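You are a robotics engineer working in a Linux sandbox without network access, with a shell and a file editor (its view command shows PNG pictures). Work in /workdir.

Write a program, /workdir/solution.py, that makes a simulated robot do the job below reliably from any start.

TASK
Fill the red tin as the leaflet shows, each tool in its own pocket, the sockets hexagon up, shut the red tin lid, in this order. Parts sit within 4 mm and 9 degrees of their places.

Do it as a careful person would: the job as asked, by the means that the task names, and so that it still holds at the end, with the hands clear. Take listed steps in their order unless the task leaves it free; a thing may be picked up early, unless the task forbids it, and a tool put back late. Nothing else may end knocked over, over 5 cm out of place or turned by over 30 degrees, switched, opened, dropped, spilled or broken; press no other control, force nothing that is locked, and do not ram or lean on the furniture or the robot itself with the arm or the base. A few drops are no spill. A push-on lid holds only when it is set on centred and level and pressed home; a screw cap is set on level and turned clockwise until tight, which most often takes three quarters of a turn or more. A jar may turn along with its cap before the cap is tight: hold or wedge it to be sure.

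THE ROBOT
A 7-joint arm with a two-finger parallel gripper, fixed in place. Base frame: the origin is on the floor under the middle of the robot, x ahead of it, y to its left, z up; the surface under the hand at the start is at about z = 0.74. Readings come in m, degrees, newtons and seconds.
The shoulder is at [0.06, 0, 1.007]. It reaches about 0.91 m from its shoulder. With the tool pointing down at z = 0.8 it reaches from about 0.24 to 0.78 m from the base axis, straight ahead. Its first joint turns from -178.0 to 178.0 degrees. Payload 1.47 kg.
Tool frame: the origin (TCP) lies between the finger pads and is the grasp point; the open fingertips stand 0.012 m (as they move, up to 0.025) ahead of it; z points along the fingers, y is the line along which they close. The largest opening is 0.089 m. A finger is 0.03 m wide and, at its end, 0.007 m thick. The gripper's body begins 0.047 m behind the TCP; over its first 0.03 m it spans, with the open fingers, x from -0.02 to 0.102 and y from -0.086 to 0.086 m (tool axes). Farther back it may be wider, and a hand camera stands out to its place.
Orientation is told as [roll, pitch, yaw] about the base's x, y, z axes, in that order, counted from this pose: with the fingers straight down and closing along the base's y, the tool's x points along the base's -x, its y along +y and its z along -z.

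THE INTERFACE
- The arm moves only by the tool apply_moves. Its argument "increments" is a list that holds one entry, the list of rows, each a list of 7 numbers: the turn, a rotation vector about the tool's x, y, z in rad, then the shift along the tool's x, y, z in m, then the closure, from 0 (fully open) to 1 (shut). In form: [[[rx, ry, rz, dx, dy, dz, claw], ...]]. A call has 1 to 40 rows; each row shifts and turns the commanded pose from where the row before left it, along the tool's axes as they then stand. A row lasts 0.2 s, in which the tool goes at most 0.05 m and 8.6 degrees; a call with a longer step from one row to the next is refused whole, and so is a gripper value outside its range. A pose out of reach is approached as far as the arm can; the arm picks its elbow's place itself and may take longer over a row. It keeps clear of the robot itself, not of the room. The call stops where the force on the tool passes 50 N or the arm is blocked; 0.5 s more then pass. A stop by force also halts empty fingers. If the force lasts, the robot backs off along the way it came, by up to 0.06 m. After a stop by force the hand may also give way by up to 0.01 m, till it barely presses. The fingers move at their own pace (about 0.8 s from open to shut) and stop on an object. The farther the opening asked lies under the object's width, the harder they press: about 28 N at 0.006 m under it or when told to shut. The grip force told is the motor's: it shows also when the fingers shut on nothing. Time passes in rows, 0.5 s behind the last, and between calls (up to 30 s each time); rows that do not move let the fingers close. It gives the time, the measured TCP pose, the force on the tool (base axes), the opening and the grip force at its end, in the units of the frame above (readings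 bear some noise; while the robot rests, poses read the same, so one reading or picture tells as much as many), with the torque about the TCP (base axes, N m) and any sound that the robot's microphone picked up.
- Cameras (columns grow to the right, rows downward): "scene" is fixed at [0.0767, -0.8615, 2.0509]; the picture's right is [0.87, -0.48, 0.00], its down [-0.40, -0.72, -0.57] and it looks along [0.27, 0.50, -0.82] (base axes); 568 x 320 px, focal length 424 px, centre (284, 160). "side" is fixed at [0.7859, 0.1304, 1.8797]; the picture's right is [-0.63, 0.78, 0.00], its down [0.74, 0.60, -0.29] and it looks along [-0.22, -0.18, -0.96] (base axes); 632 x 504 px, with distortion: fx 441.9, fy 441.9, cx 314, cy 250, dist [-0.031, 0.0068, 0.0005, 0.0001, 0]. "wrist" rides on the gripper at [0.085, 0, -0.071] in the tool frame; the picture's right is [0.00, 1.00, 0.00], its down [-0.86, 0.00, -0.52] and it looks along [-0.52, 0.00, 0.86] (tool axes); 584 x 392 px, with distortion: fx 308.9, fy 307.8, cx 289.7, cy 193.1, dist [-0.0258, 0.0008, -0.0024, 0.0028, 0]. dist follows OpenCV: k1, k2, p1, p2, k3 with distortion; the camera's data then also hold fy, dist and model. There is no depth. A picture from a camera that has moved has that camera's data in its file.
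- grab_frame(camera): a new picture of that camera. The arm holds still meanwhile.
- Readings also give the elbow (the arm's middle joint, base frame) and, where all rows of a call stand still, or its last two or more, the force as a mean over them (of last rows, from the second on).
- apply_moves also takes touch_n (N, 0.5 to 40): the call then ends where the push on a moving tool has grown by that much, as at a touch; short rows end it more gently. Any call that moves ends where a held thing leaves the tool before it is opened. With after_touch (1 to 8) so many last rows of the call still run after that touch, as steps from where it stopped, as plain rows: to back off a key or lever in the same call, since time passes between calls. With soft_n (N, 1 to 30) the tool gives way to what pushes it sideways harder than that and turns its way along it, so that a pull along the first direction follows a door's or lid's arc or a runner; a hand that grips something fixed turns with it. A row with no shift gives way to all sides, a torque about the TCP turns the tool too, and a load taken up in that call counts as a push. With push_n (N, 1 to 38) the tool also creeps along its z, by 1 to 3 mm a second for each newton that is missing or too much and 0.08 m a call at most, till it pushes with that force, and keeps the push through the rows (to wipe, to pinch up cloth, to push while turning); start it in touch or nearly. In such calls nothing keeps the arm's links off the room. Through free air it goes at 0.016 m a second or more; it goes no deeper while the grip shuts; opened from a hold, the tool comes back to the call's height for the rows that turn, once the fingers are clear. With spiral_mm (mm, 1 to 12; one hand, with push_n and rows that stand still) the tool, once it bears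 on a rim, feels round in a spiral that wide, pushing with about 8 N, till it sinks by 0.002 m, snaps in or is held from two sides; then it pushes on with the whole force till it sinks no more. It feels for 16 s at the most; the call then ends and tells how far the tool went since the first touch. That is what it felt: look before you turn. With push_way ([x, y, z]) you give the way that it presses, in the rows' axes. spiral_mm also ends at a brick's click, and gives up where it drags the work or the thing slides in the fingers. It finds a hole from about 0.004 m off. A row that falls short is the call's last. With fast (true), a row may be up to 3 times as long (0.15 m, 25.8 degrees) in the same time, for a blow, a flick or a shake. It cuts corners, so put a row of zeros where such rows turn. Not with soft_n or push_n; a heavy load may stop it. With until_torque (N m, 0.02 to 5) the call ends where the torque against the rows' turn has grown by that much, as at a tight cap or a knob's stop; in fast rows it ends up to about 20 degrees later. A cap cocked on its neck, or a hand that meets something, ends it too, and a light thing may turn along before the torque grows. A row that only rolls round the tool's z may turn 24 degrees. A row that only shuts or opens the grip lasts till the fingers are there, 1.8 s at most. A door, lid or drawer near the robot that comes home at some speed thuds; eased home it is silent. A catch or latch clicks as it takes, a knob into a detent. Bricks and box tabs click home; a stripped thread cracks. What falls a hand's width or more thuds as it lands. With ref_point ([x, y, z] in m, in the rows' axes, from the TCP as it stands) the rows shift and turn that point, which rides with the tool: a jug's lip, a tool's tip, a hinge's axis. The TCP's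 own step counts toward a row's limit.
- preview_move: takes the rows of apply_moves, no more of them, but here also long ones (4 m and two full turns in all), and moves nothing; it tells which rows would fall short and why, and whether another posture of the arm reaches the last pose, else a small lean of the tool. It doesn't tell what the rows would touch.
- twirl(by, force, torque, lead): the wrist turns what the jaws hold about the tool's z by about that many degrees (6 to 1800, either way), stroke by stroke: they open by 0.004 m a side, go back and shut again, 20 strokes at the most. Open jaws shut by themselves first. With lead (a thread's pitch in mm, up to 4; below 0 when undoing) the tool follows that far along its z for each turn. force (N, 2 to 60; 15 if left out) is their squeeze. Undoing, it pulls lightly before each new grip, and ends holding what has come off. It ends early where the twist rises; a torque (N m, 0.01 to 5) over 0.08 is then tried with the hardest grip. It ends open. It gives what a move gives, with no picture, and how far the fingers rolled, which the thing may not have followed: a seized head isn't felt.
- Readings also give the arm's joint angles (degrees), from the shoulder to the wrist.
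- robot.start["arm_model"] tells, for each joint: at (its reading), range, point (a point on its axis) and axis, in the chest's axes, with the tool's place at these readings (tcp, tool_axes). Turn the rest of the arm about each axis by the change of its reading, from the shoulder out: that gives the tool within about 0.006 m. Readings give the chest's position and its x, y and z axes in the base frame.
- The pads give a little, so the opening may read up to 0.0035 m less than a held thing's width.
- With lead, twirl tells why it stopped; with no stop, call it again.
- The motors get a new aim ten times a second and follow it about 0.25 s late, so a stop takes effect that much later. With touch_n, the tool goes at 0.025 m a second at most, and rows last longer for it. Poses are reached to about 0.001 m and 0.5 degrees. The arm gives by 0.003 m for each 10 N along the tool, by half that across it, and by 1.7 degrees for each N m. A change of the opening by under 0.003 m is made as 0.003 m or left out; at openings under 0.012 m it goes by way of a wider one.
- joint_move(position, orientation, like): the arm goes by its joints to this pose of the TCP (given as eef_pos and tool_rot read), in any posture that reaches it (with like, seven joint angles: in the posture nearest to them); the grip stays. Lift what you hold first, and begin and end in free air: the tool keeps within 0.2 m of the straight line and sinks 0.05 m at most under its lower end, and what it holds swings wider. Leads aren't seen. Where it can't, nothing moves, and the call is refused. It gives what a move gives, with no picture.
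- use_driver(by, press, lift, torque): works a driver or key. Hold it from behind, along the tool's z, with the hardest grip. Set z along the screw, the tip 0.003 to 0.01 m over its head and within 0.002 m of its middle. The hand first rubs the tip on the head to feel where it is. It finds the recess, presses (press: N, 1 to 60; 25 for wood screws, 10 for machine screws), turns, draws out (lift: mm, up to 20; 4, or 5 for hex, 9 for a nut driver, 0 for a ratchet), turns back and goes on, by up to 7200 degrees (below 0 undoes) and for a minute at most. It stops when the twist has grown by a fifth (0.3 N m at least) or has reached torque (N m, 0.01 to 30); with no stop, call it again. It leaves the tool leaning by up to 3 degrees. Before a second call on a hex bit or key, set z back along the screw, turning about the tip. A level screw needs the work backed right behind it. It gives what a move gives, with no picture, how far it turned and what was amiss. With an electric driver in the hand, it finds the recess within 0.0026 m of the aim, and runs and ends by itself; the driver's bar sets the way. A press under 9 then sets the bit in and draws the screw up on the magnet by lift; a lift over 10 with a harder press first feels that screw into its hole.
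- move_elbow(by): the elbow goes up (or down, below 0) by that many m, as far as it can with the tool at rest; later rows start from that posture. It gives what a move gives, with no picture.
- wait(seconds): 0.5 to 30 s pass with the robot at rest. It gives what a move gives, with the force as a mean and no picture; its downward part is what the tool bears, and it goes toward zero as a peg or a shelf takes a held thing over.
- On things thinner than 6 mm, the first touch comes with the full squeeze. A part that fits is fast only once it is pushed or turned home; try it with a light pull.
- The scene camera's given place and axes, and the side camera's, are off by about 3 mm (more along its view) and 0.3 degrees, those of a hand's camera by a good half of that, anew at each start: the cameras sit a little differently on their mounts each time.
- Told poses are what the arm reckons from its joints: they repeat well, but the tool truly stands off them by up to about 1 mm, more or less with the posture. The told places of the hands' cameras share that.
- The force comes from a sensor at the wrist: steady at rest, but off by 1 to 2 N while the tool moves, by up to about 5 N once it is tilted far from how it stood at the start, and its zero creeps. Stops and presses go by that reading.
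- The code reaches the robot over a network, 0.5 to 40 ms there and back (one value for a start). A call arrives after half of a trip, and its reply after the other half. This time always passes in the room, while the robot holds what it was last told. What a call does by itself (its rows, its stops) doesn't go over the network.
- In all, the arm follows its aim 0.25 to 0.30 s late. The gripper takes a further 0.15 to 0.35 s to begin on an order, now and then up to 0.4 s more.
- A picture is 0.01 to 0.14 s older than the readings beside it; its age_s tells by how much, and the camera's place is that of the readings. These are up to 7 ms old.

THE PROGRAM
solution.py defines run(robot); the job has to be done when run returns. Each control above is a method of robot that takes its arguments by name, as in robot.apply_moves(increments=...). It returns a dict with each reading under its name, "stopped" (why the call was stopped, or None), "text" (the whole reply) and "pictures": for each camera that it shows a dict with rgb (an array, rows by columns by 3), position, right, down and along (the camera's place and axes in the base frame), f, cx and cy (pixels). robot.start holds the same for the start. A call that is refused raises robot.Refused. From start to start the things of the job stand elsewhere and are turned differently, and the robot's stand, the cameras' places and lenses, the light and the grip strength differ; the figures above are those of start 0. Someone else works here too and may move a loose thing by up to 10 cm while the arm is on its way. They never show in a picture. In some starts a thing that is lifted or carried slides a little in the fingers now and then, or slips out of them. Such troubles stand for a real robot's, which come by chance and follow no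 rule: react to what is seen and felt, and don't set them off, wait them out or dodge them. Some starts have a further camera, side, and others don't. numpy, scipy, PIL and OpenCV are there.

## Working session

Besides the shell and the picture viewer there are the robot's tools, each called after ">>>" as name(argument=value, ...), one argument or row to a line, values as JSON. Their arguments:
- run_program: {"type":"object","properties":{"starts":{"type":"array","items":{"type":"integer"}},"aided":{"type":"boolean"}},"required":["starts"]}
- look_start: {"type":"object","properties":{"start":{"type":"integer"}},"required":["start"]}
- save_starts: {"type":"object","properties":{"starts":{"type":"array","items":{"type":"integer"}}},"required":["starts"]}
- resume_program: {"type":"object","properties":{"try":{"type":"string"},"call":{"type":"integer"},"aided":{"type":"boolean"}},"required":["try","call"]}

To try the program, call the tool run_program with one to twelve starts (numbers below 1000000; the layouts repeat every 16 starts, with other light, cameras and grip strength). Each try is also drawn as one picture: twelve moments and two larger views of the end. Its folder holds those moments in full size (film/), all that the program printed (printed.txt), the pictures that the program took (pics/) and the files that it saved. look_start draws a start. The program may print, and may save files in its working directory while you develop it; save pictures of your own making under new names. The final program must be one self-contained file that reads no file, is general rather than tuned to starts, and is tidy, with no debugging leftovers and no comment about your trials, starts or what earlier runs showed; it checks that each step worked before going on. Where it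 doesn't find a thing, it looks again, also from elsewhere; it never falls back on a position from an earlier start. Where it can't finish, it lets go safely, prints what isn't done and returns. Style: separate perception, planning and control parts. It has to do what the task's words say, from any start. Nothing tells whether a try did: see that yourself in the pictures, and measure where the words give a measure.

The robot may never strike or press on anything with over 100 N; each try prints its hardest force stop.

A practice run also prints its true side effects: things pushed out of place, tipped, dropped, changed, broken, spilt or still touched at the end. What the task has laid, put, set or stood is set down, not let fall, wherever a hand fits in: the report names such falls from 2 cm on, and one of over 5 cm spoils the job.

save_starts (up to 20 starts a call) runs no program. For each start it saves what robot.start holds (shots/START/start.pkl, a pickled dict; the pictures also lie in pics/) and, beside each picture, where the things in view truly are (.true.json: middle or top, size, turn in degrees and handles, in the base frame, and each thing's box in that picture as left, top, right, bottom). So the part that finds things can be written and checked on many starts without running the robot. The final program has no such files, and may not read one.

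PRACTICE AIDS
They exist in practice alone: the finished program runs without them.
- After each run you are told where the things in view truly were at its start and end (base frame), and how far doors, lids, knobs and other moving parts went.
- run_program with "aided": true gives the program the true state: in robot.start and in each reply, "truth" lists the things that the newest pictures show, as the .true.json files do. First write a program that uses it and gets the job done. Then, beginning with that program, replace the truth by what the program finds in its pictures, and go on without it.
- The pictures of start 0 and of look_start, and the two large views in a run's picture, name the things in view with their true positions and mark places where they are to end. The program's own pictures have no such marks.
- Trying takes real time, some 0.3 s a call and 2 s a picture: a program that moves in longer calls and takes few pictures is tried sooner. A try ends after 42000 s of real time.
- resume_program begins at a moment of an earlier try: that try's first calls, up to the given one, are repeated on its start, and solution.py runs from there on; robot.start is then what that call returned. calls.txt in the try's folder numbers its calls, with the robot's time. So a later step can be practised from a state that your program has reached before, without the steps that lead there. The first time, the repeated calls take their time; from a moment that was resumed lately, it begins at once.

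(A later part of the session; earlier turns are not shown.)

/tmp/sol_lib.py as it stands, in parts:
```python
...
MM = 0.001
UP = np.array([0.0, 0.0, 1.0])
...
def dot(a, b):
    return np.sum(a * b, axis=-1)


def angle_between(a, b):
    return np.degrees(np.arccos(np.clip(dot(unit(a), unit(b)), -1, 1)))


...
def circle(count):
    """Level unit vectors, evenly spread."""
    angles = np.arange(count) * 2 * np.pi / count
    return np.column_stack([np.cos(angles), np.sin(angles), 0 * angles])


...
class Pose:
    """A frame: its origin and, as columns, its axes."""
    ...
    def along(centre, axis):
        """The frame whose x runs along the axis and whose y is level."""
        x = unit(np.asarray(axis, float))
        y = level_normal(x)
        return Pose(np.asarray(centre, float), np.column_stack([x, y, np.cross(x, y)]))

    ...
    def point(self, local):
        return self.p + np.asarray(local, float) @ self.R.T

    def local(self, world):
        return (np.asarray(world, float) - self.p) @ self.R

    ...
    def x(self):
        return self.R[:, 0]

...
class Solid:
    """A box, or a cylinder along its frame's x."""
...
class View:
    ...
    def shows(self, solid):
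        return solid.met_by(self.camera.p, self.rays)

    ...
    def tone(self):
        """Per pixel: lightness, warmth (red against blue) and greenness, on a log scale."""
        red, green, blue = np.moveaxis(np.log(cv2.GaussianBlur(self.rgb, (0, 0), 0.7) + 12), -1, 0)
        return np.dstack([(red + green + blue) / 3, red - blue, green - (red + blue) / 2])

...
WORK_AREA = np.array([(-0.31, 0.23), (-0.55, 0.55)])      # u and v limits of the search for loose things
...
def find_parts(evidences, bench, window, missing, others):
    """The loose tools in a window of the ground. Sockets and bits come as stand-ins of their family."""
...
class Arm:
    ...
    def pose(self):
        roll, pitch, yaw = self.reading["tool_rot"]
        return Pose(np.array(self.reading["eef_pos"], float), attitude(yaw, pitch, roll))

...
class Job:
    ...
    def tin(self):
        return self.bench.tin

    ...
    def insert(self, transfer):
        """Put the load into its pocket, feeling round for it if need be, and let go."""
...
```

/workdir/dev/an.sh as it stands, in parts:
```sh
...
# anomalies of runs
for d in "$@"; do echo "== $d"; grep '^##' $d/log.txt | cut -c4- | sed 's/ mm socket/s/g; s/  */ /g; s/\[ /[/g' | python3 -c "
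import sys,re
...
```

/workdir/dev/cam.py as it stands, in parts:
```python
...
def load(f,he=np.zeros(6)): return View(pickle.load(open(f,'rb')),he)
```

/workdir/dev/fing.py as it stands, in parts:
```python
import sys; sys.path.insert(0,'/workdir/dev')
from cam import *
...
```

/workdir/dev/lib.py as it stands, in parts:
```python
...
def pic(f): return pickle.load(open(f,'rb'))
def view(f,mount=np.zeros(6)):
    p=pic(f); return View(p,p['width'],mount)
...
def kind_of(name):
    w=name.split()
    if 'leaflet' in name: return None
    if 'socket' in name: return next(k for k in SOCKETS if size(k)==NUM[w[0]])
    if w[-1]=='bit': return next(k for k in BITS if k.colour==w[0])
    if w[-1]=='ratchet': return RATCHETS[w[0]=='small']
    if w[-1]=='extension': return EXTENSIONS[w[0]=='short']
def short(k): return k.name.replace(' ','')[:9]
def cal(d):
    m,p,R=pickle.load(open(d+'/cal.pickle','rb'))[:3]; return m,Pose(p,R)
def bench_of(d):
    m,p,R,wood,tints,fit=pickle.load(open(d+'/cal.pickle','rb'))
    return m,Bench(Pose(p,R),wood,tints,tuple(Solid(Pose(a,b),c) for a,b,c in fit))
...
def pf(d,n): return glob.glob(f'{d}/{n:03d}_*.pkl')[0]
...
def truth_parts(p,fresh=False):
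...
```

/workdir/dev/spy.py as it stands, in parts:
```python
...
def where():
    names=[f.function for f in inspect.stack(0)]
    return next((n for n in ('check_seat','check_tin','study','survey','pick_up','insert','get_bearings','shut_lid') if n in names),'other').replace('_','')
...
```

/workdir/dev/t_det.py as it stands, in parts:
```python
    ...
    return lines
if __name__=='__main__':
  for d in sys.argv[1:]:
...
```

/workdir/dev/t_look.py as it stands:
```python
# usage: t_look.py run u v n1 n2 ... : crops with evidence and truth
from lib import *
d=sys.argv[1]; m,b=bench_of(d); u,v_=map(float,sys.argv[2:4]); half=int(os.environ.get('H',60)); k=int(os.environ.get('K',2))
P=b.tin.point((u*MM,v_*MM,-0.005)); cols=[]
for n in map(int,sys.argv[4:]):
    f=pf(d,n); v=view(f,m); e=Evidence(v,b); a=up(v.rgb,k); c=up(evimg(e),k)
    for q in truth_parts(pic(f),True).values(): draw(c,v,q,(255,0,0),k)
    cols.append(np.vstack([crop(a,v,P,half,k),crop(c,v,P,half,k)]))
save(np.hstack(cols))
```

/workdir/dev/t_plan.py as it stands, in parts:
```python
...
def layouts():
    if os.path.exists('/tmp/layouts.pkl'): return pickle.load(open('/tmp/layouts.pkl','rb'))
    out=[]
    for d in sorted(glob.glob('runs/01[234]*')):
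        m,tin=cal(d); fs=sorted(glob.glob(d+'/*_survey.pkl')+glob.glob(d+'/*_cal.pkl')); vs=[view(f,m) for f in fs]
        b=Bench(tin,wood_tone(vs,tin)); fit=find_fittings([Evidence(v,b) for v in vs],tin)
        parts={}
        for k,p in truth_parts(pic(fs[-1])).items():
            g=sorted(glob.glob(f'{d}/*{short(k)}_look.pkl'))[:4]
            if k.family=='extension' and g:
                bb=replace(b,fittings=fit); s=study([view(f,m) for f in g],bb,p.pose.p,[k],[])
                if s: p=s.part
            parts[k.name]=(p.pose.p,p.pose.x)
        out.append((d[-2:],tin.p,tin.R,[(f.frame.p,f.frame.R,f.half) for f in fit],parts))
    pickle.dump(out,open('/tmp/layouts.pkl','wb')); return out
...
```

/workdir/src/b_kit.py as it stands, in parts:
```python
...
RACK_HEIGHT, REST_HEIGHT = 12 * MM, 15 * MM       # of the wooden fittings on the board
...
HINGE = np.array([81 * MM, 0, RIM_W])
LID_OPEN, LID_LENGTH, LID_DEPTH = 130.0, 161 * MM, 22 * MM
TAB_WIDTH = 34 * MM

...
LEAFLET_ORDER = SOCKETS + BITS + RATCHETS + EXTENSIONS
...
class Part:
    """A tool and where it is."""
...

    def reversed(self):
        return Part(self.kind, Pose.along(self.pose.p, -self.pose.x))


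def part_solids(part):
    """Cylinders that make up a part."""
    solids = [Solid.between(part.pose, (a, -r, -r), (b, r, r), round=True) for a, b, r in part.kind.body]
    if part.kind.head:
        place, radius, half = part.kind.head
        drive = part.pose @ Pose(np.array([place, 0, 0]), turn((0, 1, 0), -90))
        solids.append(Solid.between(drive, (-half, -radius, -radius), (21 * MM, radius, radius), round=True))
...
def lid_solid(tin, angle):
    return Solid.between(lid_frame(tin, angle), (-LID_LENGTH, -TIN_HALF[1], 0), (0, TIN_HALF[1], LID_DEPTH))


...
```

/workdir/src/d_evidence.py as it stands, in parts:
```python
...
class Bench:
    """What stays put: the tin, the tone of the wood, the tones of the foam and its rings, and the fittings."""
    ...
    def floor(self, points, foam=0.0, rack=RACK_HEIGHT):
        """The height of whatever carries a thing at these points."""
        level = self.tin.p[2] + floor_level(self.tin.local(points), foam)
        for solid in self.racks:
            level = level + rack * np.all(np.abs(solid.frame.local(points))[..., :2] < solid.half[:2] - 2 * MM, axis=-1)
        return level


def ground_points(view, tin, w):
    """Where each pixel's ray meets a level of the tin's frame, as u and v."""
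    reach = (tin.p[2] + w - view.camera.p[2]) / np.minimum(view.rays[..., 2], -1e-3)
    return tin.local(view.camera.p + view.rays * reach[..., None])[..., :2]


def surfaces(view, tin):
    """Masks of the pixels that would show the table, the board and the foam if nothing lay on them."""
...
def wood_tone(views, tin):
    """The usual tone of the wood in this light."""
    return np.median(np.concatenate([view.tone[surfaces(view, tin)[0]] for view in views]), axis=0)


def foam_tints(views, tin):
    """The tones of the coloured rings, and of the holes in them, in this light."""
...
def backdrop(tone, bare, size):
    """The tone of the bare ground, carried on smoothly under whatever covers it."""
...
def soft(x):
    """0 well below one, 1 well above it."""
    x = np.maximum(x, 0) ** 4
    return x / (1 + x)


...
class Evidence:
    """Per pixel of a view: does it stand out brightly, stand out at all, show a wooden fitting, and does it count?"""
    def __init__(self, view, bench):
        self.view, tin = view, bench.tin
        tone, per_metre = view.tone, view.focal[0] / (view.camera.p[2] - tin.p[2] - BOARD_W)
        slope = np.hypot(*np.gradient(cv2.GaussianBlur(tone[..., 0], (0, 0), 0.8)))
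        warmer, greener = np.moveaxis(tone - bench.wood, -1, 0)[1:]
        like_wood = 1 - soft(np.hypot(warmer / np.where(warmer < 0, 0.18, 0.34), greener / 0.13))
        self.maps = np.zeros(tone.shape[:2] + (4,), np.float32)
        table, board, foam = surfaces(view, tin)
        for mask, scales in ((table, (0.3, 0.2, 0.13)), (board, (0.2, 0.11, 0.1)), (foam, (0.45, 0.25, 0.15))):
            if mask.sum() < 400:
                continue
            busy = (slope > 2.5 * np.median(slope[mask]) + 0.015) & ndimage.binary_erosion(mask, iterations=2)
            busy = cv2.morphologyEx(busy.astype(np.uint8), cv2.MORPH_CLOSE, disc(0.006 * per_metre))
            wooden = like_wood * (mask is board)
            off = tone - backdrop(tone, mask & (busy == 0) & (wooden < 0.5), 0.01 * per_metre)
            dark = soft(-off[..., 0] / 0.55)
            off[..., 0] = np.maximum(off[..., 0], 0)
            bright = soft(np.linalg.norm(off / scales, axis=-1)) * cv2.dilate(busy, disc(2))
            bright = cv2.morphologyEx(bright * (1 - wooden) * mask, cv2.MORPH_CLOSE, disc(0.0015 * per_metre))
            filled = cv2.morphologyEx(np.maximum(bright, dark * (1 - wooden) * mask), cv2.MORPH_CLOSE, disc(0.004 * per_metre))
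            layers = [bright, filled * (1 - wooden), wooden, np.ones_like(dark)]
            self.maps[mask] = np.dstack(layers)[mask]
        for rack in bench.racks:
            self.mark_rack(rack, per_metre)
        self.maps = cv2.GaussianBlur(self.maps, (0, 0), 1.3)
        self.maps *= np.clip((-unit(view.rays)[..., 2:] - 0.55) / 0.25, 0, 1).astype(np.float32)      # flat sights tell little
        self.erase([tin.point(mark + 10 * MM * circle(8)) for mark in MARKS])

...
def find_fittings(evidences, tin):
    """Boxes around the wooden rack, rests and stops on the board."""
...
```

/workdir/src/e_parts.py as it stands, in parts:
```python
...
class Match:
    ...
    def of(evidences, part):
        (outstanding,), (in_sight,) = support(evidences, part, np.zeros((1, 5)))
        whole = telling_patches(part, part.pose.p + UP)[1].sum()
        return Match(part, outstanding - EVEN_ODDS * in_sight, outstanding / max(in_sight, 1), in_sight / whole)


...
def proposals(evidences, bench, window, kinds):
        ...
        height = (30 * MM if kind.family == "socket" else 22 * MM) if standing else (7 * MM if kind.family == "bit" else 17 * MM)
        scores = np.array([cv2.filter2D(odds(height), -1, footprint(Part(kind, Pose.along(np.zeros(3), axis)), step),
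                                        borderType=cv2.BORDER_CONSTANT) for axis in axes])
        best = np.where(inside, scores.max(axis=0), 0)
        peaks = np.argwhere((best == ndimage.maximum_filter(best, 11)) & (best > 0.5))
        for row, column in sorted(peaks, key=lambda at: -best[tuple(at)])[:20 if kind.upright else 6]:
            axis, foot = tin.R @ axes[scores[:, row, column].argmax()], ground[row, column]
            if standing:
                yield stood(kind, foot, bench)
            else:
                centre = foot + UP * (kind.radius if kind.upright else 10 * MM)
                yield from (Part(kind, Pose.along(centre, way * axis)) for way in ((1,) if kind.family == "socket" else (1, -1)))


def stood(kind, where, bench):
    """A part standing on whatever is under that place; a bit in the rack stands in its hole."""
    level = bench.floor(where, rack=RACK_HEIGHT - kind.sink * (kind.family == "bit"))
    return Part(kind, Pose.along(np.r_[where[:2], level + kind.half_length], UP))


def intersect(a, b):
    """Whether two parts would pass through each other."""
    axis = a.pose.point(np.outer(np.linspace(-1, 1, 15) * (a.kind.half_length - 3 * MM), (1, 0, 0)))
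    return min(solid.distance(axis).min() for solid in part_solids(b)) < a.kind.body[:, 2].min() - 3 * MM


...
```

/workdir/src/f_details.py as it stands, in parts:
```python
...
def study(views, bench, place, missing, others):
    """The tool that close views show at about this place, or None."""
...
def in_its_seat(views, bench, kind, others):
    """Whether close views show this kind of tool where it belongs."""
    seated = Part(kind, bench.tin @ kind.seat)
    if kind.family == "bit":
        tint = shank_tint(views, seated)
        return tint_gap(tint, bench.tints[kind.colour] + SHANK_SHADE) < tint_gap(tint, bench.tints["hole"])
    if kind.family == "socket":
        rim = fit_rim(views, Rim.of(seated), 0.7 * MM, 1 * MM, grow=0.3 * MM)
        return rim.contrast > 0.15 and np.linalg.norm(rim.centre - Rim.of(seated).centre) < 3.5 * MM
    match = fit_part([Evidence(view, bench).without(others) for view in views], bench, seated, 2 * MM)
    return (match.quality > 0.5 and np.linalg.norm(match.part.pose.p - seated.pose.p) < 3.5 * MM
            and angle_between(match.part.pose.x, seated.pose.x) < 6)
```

View /workdir/runs/016_start54/film.png

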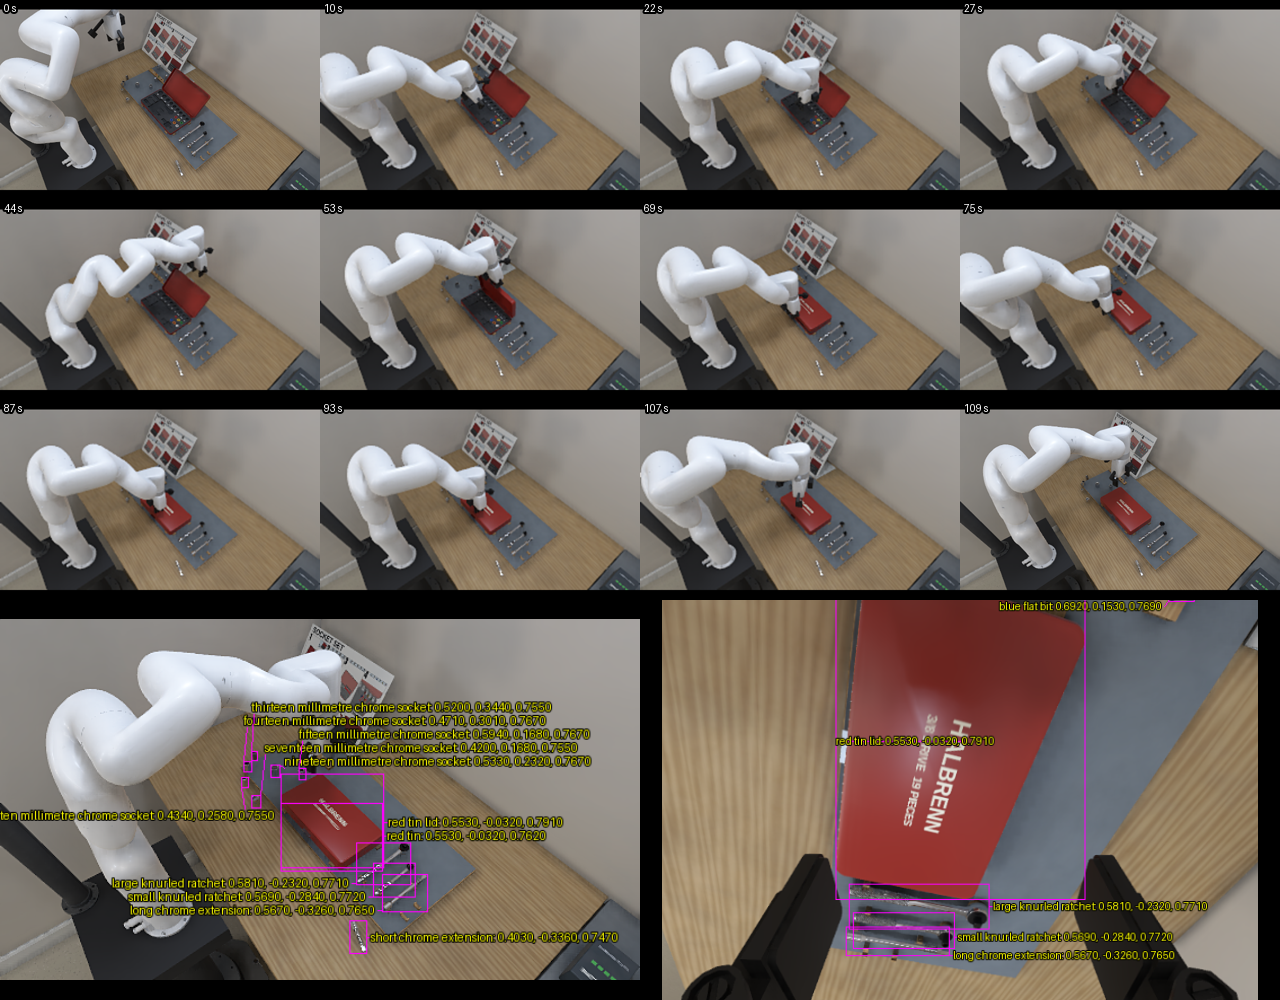

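```bash
cd /workdir && cat > /tmp/ed.py <<'E'
def sub(f,a,b,n=1):
    p='/workdir/src/'+f; s=open(p).read()
    assert s.count(a)>=1,(f,a[:70]); assert n==0 or s.count(a)==n,(f,a[:70],s.count(a))
    open(p,'w').write(s.replace(a,b))
def block(f,start,end,new):
    p='/workdir/src/'+f; s=open(p).read(); i=s.index(start); j=s.index(end,i+1) if end else len(s)
    open(p,'w').write(s[:i]+new+s[j:])
E
cp /tmp/ed.py dev/ed.py; cp -r src /tmp/src_015
python3 - <<'E'
import sys; sys.path.insert(0,'/workdir/dev')
from ed import *
# ---------------- kit
sub('b_kit.py','LID_OPEN, LID_LENGTH, LID_DEPTH = 130.0, 161 * MM, 22 * MM\nTAB_WIDTH = 34 * MM',
 'LID_OPEN, LID_LENGTH, LID_DEPTH = 130.0, 161 * MM, 24.2 * MM\nTAB, TAB_WIDTH = np.array([-167.5, 0, 5]) * MM, 34 * MM     # the tab, in the lid\'s frame')
sub('b_kit.py','''    def reversed(self):
        return Part(self.kind, Pose.along(self.pose.p, -self.pose.x))
''','''    def reversed(self):
        return Part(self.kind, Pose.along(self.pose.p, -self.pose.x))

    def at_home(self, tin):
        """Whether it is down in its pocket, the right way round."""
        seat = tin @ self.kind.seat
        off = self.pose.p - seat.p
        tilt = angle_between(self.pose.x, seat.x)
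        return np.linalg.norm(off[:2]) < 4 * MM and -5 * MM < off[2] < 3 * MM and np.radians(tilt) * self.kind.half_length < 4 * MM
''')
# ---------------- evidence
sub('d_evidence.py','''            off = tone - backdrop(tone, mask & (busy == 0) & (wooden < 0.5), 0.01 * per_metre)
            dark = soft(-off[..., 0] / 0.55)
            off[..., 0] = np.maximum(off[..., 0], 0)
''','''            ground = backdrop(tone, mask & (busy == 0) & (wooden < 0.5), 0.01 * per_metre)
            lit = ndimage.maximum_filter(ground[..., 0], int(0.04 * per_metre))       # beside a shadow, the lit ground counts
            dark = soft((ground[..., 0] - tone[..., 0]) / 0.55)
            off = np.dstack([np.maximum(tone[..., 0] - lit, 0), tone[..., 1:] - ground[..., 1:]])
''')
sub('d_evidence.py','''        return level

''','''        return level

    def stands(self, kind, where):
        """A socket or bit standing there on each level within reach of its foot; a bit in the rack stands in its hole."""
        foot = where + np.vstack([np.zeros(3), 9 * MM * circle(8)])
        rack = RACK_HEIGHT - kind.sink * (kind.family == "bit")
        levels = np.unique([self.floor(foot, foam, rack) for foam in (0.0, -kind.sink)])
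        return [Part(kind, Pose.along(np.r_[where[:2], level + kind.half_length], UP)) for level in levels]

''')
# ---------------- parts
sub('e_parts.py','in_sight / whole)','in_sight / max(whole, 1))')
sub('e_parts.py','yield stood(kind, foot, bench)','yield from bench.stands(kind, foot)')
block('e_parts.py','def stood(','def intersect','')
# ---------------- details
sub('f_details.py','''    return (match.quality > 0.5 and np.linalg.norm(match.part.pose.p - seated.pose.p) < 3.5 * MM
            and angle_between(match.part.pose.x, seated.pose.x) < 6)
''','''    return match.quality > 0.5 and match.part.at_home(bench.tin)


def lid_angle(view, tin):
    """The angle at which the lid best covers what is red in a view from above."""
    red = soft((view.tone[..., 1] / 2 - view.tone[..., 2] * 2) / 0.8) - 0.5

    def covered(angle):
        return np.sum((red * view.free)[view.shows(lid_solid(tin, angle))])

    rough = max(np.arange(0, LID_OPEN + 1, 5), key=covered)
    return max(np.clip(rough + np.arange(-4, 5), 0, LID_OPEN), key=covered)
''')
E
cat > dev/t_study.py <<'E'
# regression of study() on recorded view groups
from lib import *
import collections
def bench_any(d):
    c=pickle.load(open(d+'/cal.pickle','rb'))
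    if len(c)>3: return bench_of(d)
    f=f'/tmp/bench_{d[-2:]}.pkl'; m,tin=cal(d)
    if not os.path.exists(f):
        vs=[view(g,m) for g in sorted(glob.glob(d+'/*_survey.pkl')+glob.glob(d+'/*_cal.pkl'))]
        b=Bench(tin,wood_tone(vs,tin),foam_tints(vs[:5],tin)); fit=find_fittings([Evidence(v,b) for v in vs],tin)
        pickle.dump((b.wood,b.tints,[(x.frame.p,x.frame.R,x.half) for x in fit]),open(f,'wb'))
    w,t,fit=pickle.load(open(f,'rb')); return m,Bench(tin,w,t,tuple(Solid(Pose(a,b),c) for a,b,c in fit))
def groups(d):
    if os.path.exists(d+'/log.txt') and glob.glob(d+'/*_study.pkl'):
        g=[]
        for l in open(d+'/log.txt'):
            w=l.split()
            if len(w)>3 and w[1]=='pic' and w[3].endswith('_study'): g.append(pf(d,int(w[2])))
            if l.startswith('## study') and g:
                import re
                uvw=np.array(re.search(r'\[([^\]]*)\]',l).group(1).split(),float)*MM; yield g,uvw; g=[]
    else:
        for k in LEAFLET_ORDER:
            G=[]
            for f in sorted(glob.glob(f'{d}/*{short(k)}_look.pkl')):
                n=int(os.path.basename(f)[:3])
                if G and G[-1][-1][0]==n-1: G[-1].append((n,f))
                else: G.append([(n,f)])
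            for g in G: yield [f for n,f in g],k
if __name__=='__main__':
  E=collections.defaultdict(list); rng=np.random.default_rng(0)
  for d in sys.argv[1:]:
    m,b=bench_any(d); seen=collections.Counter()
    for g,k in groups(d):
        tp=truth_parts(pic(g[-1]))
        if isinstance(k,np.ndarray): k=min(tp,key=lambda j:np.linalg.norm((tp[j].pose.p-b.tin.point(k))[:2]) if 1 else 0) if min(np.linalg.norm((q.pose.p-b.tin.point(k))[:2]) for q in tp.values())<.03 else None
        if k is None or k not in tp: continue
        t=tp[k]; t0=truth_parts(pic(g[0])).get(k)
        if t0 is None or np.linalg.norm(t0.pose.p-t.pose.p)>0.003: continue
        key=(k.name,*np.round(t.pose.p*50)); seen[key]+=1
        if seen[key]>3: continue
        others=[p for p in tp.values() if p is not t]; missing=[j for j in LEAFLET_ORDER if LEAFLET_ORDER.index(j)>=LEAFLET_ORDER.index(k)]
        s=study([view(f,m) for f in g],b,t.pose.p+rng.normal(size=3)*2*MM,missing,others)
        tag=f'{d[-2:]} p{os.path.basename(g[0])[:3]}x{len(g)} {k.name} {(b.tin.local(t.pose.p)*1e3).round()} z{t.pose.x[2]:.2f}'
        if s is None: print(tag,'NONE'); continue
        p=s.part; e=(p.pose.p-t.pose.p)*1e3; a=angle_between(p.pose.x,t.pose.x)
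        if k.family=='extension' or (k.upright and .2<abs(t.pose.x[2])<.98): a=min(a,180-a)
        E[k.family,t.standing].append([*np.abs(e),min(a,180-a)])
        if p.kind.family!=k.family or np.abs(e[:2]).max()>(1.8 if t.standing else 2.5) or abs(e[2])>2.5 or a>7: print(tag,'as',p.kind.name,'e',e.round(1),'ang %.0f'%a,flush=True)
  for k,v in E.items(): print(k,len(v),np.median(v,0),np.percentile(v,95,axis=0))
E
cd /workdir; time python3 dev/t_study.py runs/015*; H=65 python3 dev/t_look.py runs/015_start52 142 178 140 141 142 143 145
```

```text
52 p144x4 blue bit [136. 185.  -1.] z1.00 as red bit e [ 7.3 -2.6  0.5] ang 83
52 p536x3 10 mm socket [  57. -122.    8.] z0.90 as 11 mm socket e [-1.7  1.7 -1.8] ang 31
52 p539x4 10 mm socket [  57. -122.    8.] z0.90 as 11 mm socket e [-1.1 -0.4  0.1] ang 34
52 p543x4 10 mm socket [  57. -122.    8.] z0.90 as 11 mm socket e [-0.6 -0.6  0.3] ang 33
53 p045x4 12 mm socket [118. 390. -20.] z0.00 as 12 mm socket e [-0.2  0.1 -1.1] ang 180
53 p050x4 12 mm socket [ 71. 301.  -8.] z0.00 as 12 mm socket e [ 0.3 -0.2 -1. ] ang 178
('socket', np.True_) 25 [0.48 0.37 0.66 0.  ] [ 1.12  0.64  0.85 32.34]
('socket', np.False_) 3 [0.31 0.1  1.01 0.48] [0.85 0.15 1.09 1.61]
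('bit', np.True_) 14 [0.43 0.21 0.54 0.  ] [ 3.11  1.21  0.66 29.13]
('ratchet', np.False_) 11 [0.44 0.59 0.71 0.55] [1.23 1.31 1.4  2.47]
('extension', np.False_) 4 [0.32 0.54 0.73 2.49] [0.6  1.26 1.55 3.61]
real	1m23.917s
user	1m19.898s
sys	0m4.606s
```

View /tmp/o.png

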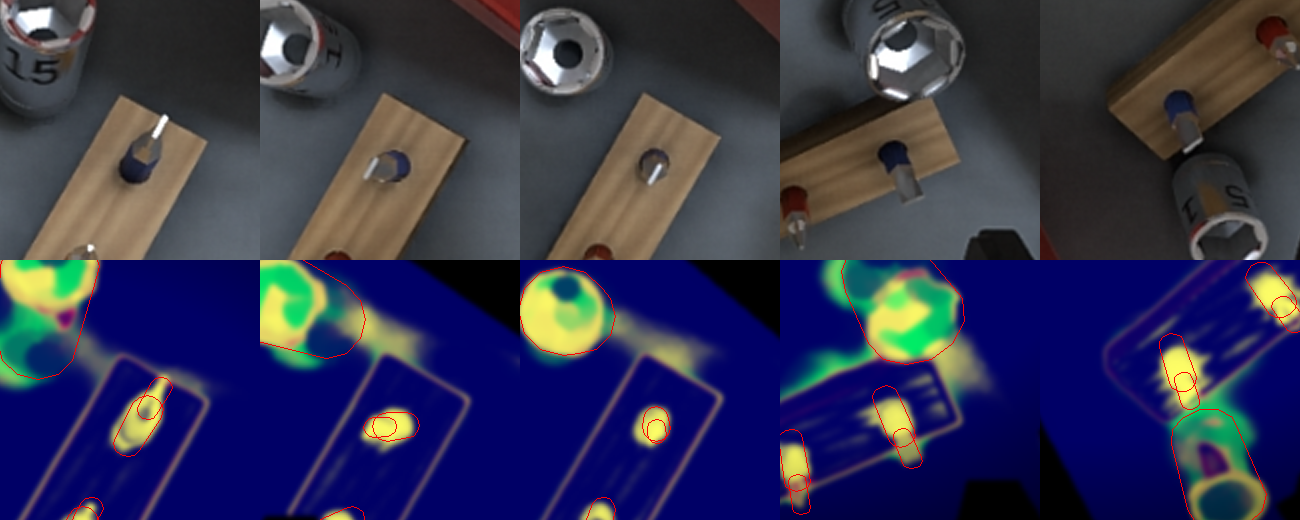

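```bash
cd /workdir && python3 - <<'E'
import sys; sys.path.insert(0,'/workdir/dev')
from ed import *
block('d_evidence.py','            ground = backdrop(tone, mask','            bright = soft(','''            bare = mask & (busy == 0) & (wooden < 0.5)
            ground = backdrop(tone, bare, 0.01 * per_metre)
            dark = soft((ground[..., 0] - tone[..., 0]) / 0.55)
            off, to_lit = (tone - ground) / scales, (np.median(tone[bare if bare.any() else mask], axis=0) - ground) / scales
            off -= to_lit * np.clip(dot(off, to_lit) / (dot(to_lit, to_lit) + 1e-6), 0, 1)[..., None]     # a shadow's edge
            off[..., 0] = np.maximum(off[..., 0], 0)
''')
sub('d_evidence.py','bright = soft(np.linalg.norm(off / scales, axis=-1))','bright = soft(np.linalg.norm(off, axis=-1)).astype(np.float32)')
E
sed -i "s/if k.family=='extension' or (k.upright and .2<abs(t.pose.x\[2\])<.98)/if k.family=='extension' or (k.upright and abs(t.pose.x[2])<.98)/" dev/t_study.py
H=65 python3 dev/t_look.py runs/015_start52 142 178 140 141 144 145 146 147
```

```text
(no output)
```

View /tmp/o.png

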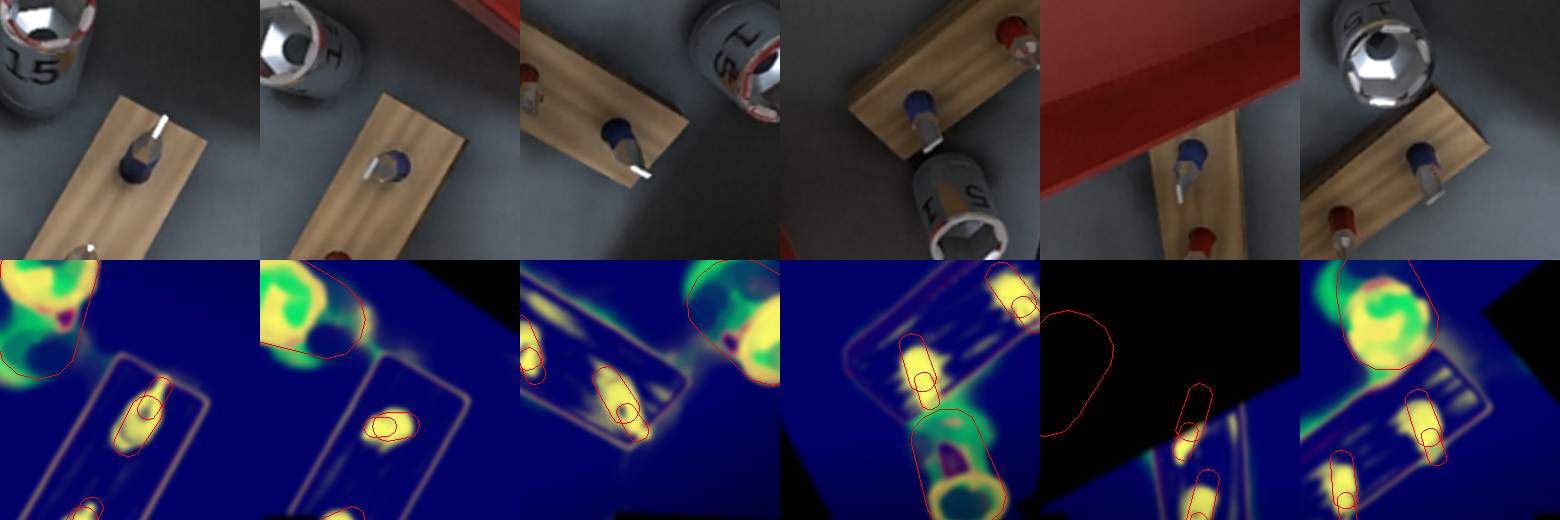

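```bash
cd /workdir && cat > dev/t_det.py <<'E'
from t_study import *
def report(found,truth,tin,verbose=False):
    used=set(); lines=[]
    for k,t in truth.items():
        c=[m for m in found if np.linalg.norm((m.part.pose.p-t.pose.p)[:2])<0.012 and m.part.kind.family==k.family and (k.upright or m.part.kind is k) and m.part.standing==t.standing]
        if not c: lines.append(f'   MISS {k.name} {(tin.local(t.pose.p)*1e3).round()} {t.standing}'); continue
        m=c[0]; used.add(m); e=(m.part.pose.p-t.pose.p)*1e3; a=angle_between(m.part.pose.x,t.pose.x)
        if k.family in('socket','extension'): a=min(a,180-a)
        if verbose or np.abs(e).max()>4 or a>10 or m.quality<0.58: lines.append(f'   {k.name} as {m.part.kind.name} e{e.round()} ang {a:.0f} q{m.quality:.2f} n{m.views:.1f} s{m.score:.0f}')
    for m in found:
        if m not in used: lines.append(f'   FALSE {m.part.kind.name} st={m.part.standing} {(tin.local(m.part.pose.p)*1e3).round()} q{m.quality:.2f} n{m.views:.1f} s{m.score:.0f}')
    return lines
if __name__=='__main__':
  for d in sys.argv[1:]:
    m,b=bench_any(d); fs=sorted(glob.glob(d+'/*_survey.pkl')); n0=int(os.path.basename(fs[0])[:3])
    fs=[f for i,f in enumerate(fs) if int(os.path.basename(f)[:3])==n0+i][:14]+sorted(glob.glob(d+'/*_cal.pkl'))
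    t0=time.time(); found=find_parts([Evidence(view(f,m),b) for f in fs],b,WORK_AREA,LEAFLET_ORDER,[])
    T={}
    for f in sorted(fs): T.update(truth_parts(pic(f)))
    print(d[-2:],len(found),'found; %.0f s'%(time.time()-t0),*report(found,T,b.tin),flush=True)
E
export OMP_NUM_THREADS=1 OPENBLAS_NUM_THREADS=1; (python3 dev/t_study.py runs/01[2345]* > /tmp/s.txt 2>&1 &) ; python3 dev/t_det.py runs/01[2345]*; sleep 200; cat /tmp/s.txt
```

```text
40 19 found; 12 s    10 mm socket as 12 mm socket e[-1. -0. -1.] ang 0 q0.54 n2.6 s80    long extension as long extension e[-1. -1. -4.] ang 1 q0.83 n2.4 s1268
41 18 found; 12 s    MISS 11 mm socket [106. 216.  -3.] True
42 19 found; 11 s
43 19 found; 15 s    FALSE short extension st=False [ -38. -394.  -21.] q0.65 n1.9 s304
44 19 found; 15 s    19 mm socket as 19 mm socket e[-3.  1. -5.] ang 25 q0.83 n2.0 s443    long extension as long extension e[-1.  0. -5.] ang 3 q0.79 n2.0 s928
45 19 found; 15 s    small ratchet as small ratchet e[ 1.  1. -5.] ang 0 q0.70 n2.1 s708    long extension as long extension e[ 0.  1. -6.] ang 2 q0.83 n2.0 s1020
46 19 found; 15 s    long extension as long extension e[-1. -0. -4.] ang 1 q0.82 n2.1 s1044    short extension as short extension e[ 0.  1. -2.] ang 15 q0.66 n2.4 s356
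47 19 found; 15 s
48 19 found; 15 s    short extension as short extension e[-0.  1. -0.] ang 11 q0.70 n2.4 s448
49 20 found; 15 s    MISS blue bit [137. 185.  -1.] True    MISS short extension [ -51. -393.  -17.] False    FALSE red bit st=False [ -55. -372.  -11.] q0.66 n2.4 s96    FALSE red bit st=False [ -49. -398.  -16.] q0.61 n1.7 s52    FALSE red bit st=False [138. 185.  -1.] q0.56 n1.4 s32
50 19 found; 15 s    10 mm socket as 12 mm socket e[-0. -0. -0.] ang 0 q0.55 n1.5 s49
51 19 found; 15 s    short extension as short extension e[1. 1. 1.] ang 11 q0.72 n2.2 s426
52 19 found; 14 s    11 mm socket as 12 mm socket e[ 1. -0.  1.] ang 0 q0.55 n1.8 s58    MISS blue bit [136. 185.  -1.] True    FALSE red bit st=False [139. 185.  -0.] q0.54 n1.6 s30
53 19 found; 14 s    10 mm socket as 12 mm socket e[-0.  0. -1.] ang 0 q0.56 n2.9 s101
40 p045x2 13 mm socket [-112.    5.  -13.] z1.00 as 13 mm socket e [ 0.1 -1.6 -2.8] ang 0
40 p063x2 10 mm socket [-56. 267.  -1.] z1.00 as 10 mm socket e [ 0.5 -1.3 -2.8] ang 0
40 p075x2 yellow bit [136. 336.   1.] z1.00 as red bit e [ 0.8  5.3 -2. ] ang 101
40 p081x2 green bit [137. 246.   1.] z1.00 as red bit e [ 0.4  5.4 -2. ] ang 87
40 p087x2 blue bit [137. 186.   1.] z1.00 as red bit e [ 0.1 -6.3 -2.8] ang 91
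41 p078x2 yellow bit [137. 335.  -1.] z1.00 as red bit e [ 0.7  6.  -0.4] ang 101
41 p084x2 green bit [137. 245.  -1.] z1.00 as red bit e [-0.3  7.  -0.7] ang 90
41 p090x2 blue bit [137. 185.  -1.] z1.00 as red bit e [ 0.2 -4.  -0. ] ang 104
41 p096x2 orange bit [137. 275.  -1.] z1.00 as red bit e [1.  6.8 0.2] ang 86
42 p047x2 13 mm socket [ -8. 175.  -2.] z1.00 as 13 mm socket e [-0.1  0.1 -0.1] ang 180
42 p065x2 10 mm socket [-129.  265.  -14.] z1.00 as 10 mm socket e [ 3.2 -1.8 -1. ] ang 16
42 p089x2 blue bit [137. 185.  -0.] z1.00 as red bit e [-0.1 -2.4 -0.3] ang 108
43 p075x2 green bit [137. 245.   1.] z1.00 as red bit e [ 0.3  6.6 -1.9] ang 88
43 p081x2 blue bit [137. 185.   1.] z1.00 as red bit e [ 0.1 -2.7 -1.2] ang 107
43 p107x4 small ratchet [  14. -252.   -4.] z0.00 as small ratchet e [ 0.5  0.2 -2.6] ang 0
44 p021x4 19 mm socket [-116.  223.   -9.] z0.91 as 19 mm socket e [-1.1  0.6 -4.1] ang 35
44 p091x2 blue bit [137. 185.   1.] z1.00 as red bit e [-0.4 -4.6 -1.6] ang 106
45 p051x4 13 mm socket [-156.   79.  -18.] z0.00 as 12 mm socket e [ 0.4  0.7 -2.7] ang 1
45 p083x2 green bit [136. 245.   1.] z1.00 as red bit e [ 0.   7.4 -2.7] ang 96
45 p111x4 large ratchet [  26. -201.   -3.] z0.00 as large ratchet e [-0.   0.8 -3.2] ang 1
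45 p127x4 long extension [  12. -295.   -3.] z-0.00 as long extension e [ 0.1 -0.1 -3.1] ang 1
45 p135x4 long extension [  12. -296.   -3.] z-0.00 as long extension e [ 0.1  0.6 -2.9] ang 0
45 p139x4 short extension [ -68. -391.  -15.] z-0.00 as short extension e [ 0.9  0.1 -0.7] ang 8
46 p051x2 12 mm socket [190. 297.  -1.] z1.00 as 12 mm socket e [ 0.2 -0.8 -1.4] ang 180
46 p057x2 11 mm socket [ 41. 220.  -1.] z1.00 as 11 mm socket e [-0.1 -1.4 -3.4] ang 0
46 p075x2 yellow bit [137. 336.   1.] z1.00 as red bit e [ 1.1  5.8 -2.6] ang 99
46 p087x2 blue bit [137. 186.   1.] z1.00 as red bit e [ 0.1 -3.2 -1.8] ang 107
46 p129x4 short extension [ -70. -359.  -10.] z-0.00 as short extension e [-0.3  0.2 -2.1] ang 14
47 p030x2 17 mm socket [-205.  175.  -14.] z1.00 as 17 mm socket e [ 0.5 -0.3 -2.8] ang 0
47 p090x2 blue bit [137. 184.  -0.] z1.00 as red bit e [ 0.1 -6.4 -2. ] ang 90
48 p071x2 yellow bit [137. 335.  -1.] z1.00 as red bit e [ 0.   5.8 -0.9] ang 101
48 p077x2 green bit [137. 245.  -1.] z1.00 as red bit e [-0.1  6.2 -0.8] ang 87
48 p083x2 blue bit [137. 185.  -1.] z1.00 as red bit e [-0.  -3.8 -0.2] ang 107
48 p125x4 short extension [ -60. -368.  -14.] z-0.00 as short extension e [ 0.9  0.5 -1. ] ang 10
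49 p083x2 green bit [137. 245.  -1.] z1.00 as red bit e [ 0.1  7.2 -1.2] ang 89
49 p089x2 blue bit [137. 185.  -1.] z1.00 as red bit e [ 0.3 -5.  -0.9] ang 101
49 p131x4 short extension [ -50. -393.  -17.] z-0.00 as short extension e [ 1.7 -3.9 -1.7] ang 6
50 p076x2 yellow bit [138. 335.  -0.] z1.00 as red bit e [ 0.8  5.3 -0.8] ang 104
50 p088x2 blue bit [137. 185.  -0.] z1.00 as red bit e [ 0.4 -2.9 -0.6] ang 106
51 p043x2 13 mm socket [-31. 179.  -2.] z1.00 as 12 mm socket e [ 0.1 -2.6 -0. ] ang 9
51 p055x2 11 mm socket [104. 164.  -2.] z1.00 as 10 mm socket e [ 0.3 -3.9  1.1] ang 14
51 p079x2 green bit [137. 245.  -0.] z1.00 as red bit e [ 0.3  5.8 -1.6] ang 90
51 p085x2 blue bit [137. 185.  -0.] z1.00 as red bit e [ 0.1 -2.3  0.6] ang 113
51 p135x4 short extension [ -15. -371.  -14.] z-0.00 as short extension e [0.5 0.4 0.1] ang 10
52 p144x4 blue bit [136. 185.  -1.] z1.00 as red bit e [ 5.6 -1.8 -0.9] ang 93
52 p536x3 10 mm socket [  57. -122.    8.] z0.90 as 11 mm socket e [-1.6  1.5 -1.7] ang 31
52 p539x4 10 mm socket [  57. -122.    8.] z0.90 as 11 mm socket e [-1.2 -0.4 -0. ] ang 34
52 p543x4 10 mm socket [  57. -122.    8.] z0.90 as 10 mm socket e [-0.3 -0.5  0.4] ang 31
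('socket', np.True_) 129 [0.2  0.4  0.66 0.  ] [0.86 1.31 2.02 5.46]
('bit', np.True_) 85 [0.22 0.6  0.66 0.  ] [ 0.82  6.52  2.03 88.5 ]
('ratchet', np.False_) 34 [0.49 0.48 1.22 0.53] [1.21 1.06 2.52 1.48]
('extension', np.False_) 24 [0.4  0.53 0.87 1.5 ] [ 0.89  1.26  2.8  10.41]
('socket', np.False_) 11 [0.19 0.36 0.63 0.43] [0.77 0.76 2.34 1.96]
('bit', np.False_) 1 [0.35 0.84 1.47 1.05] [0.35 0.84 1.47 1.05]
```

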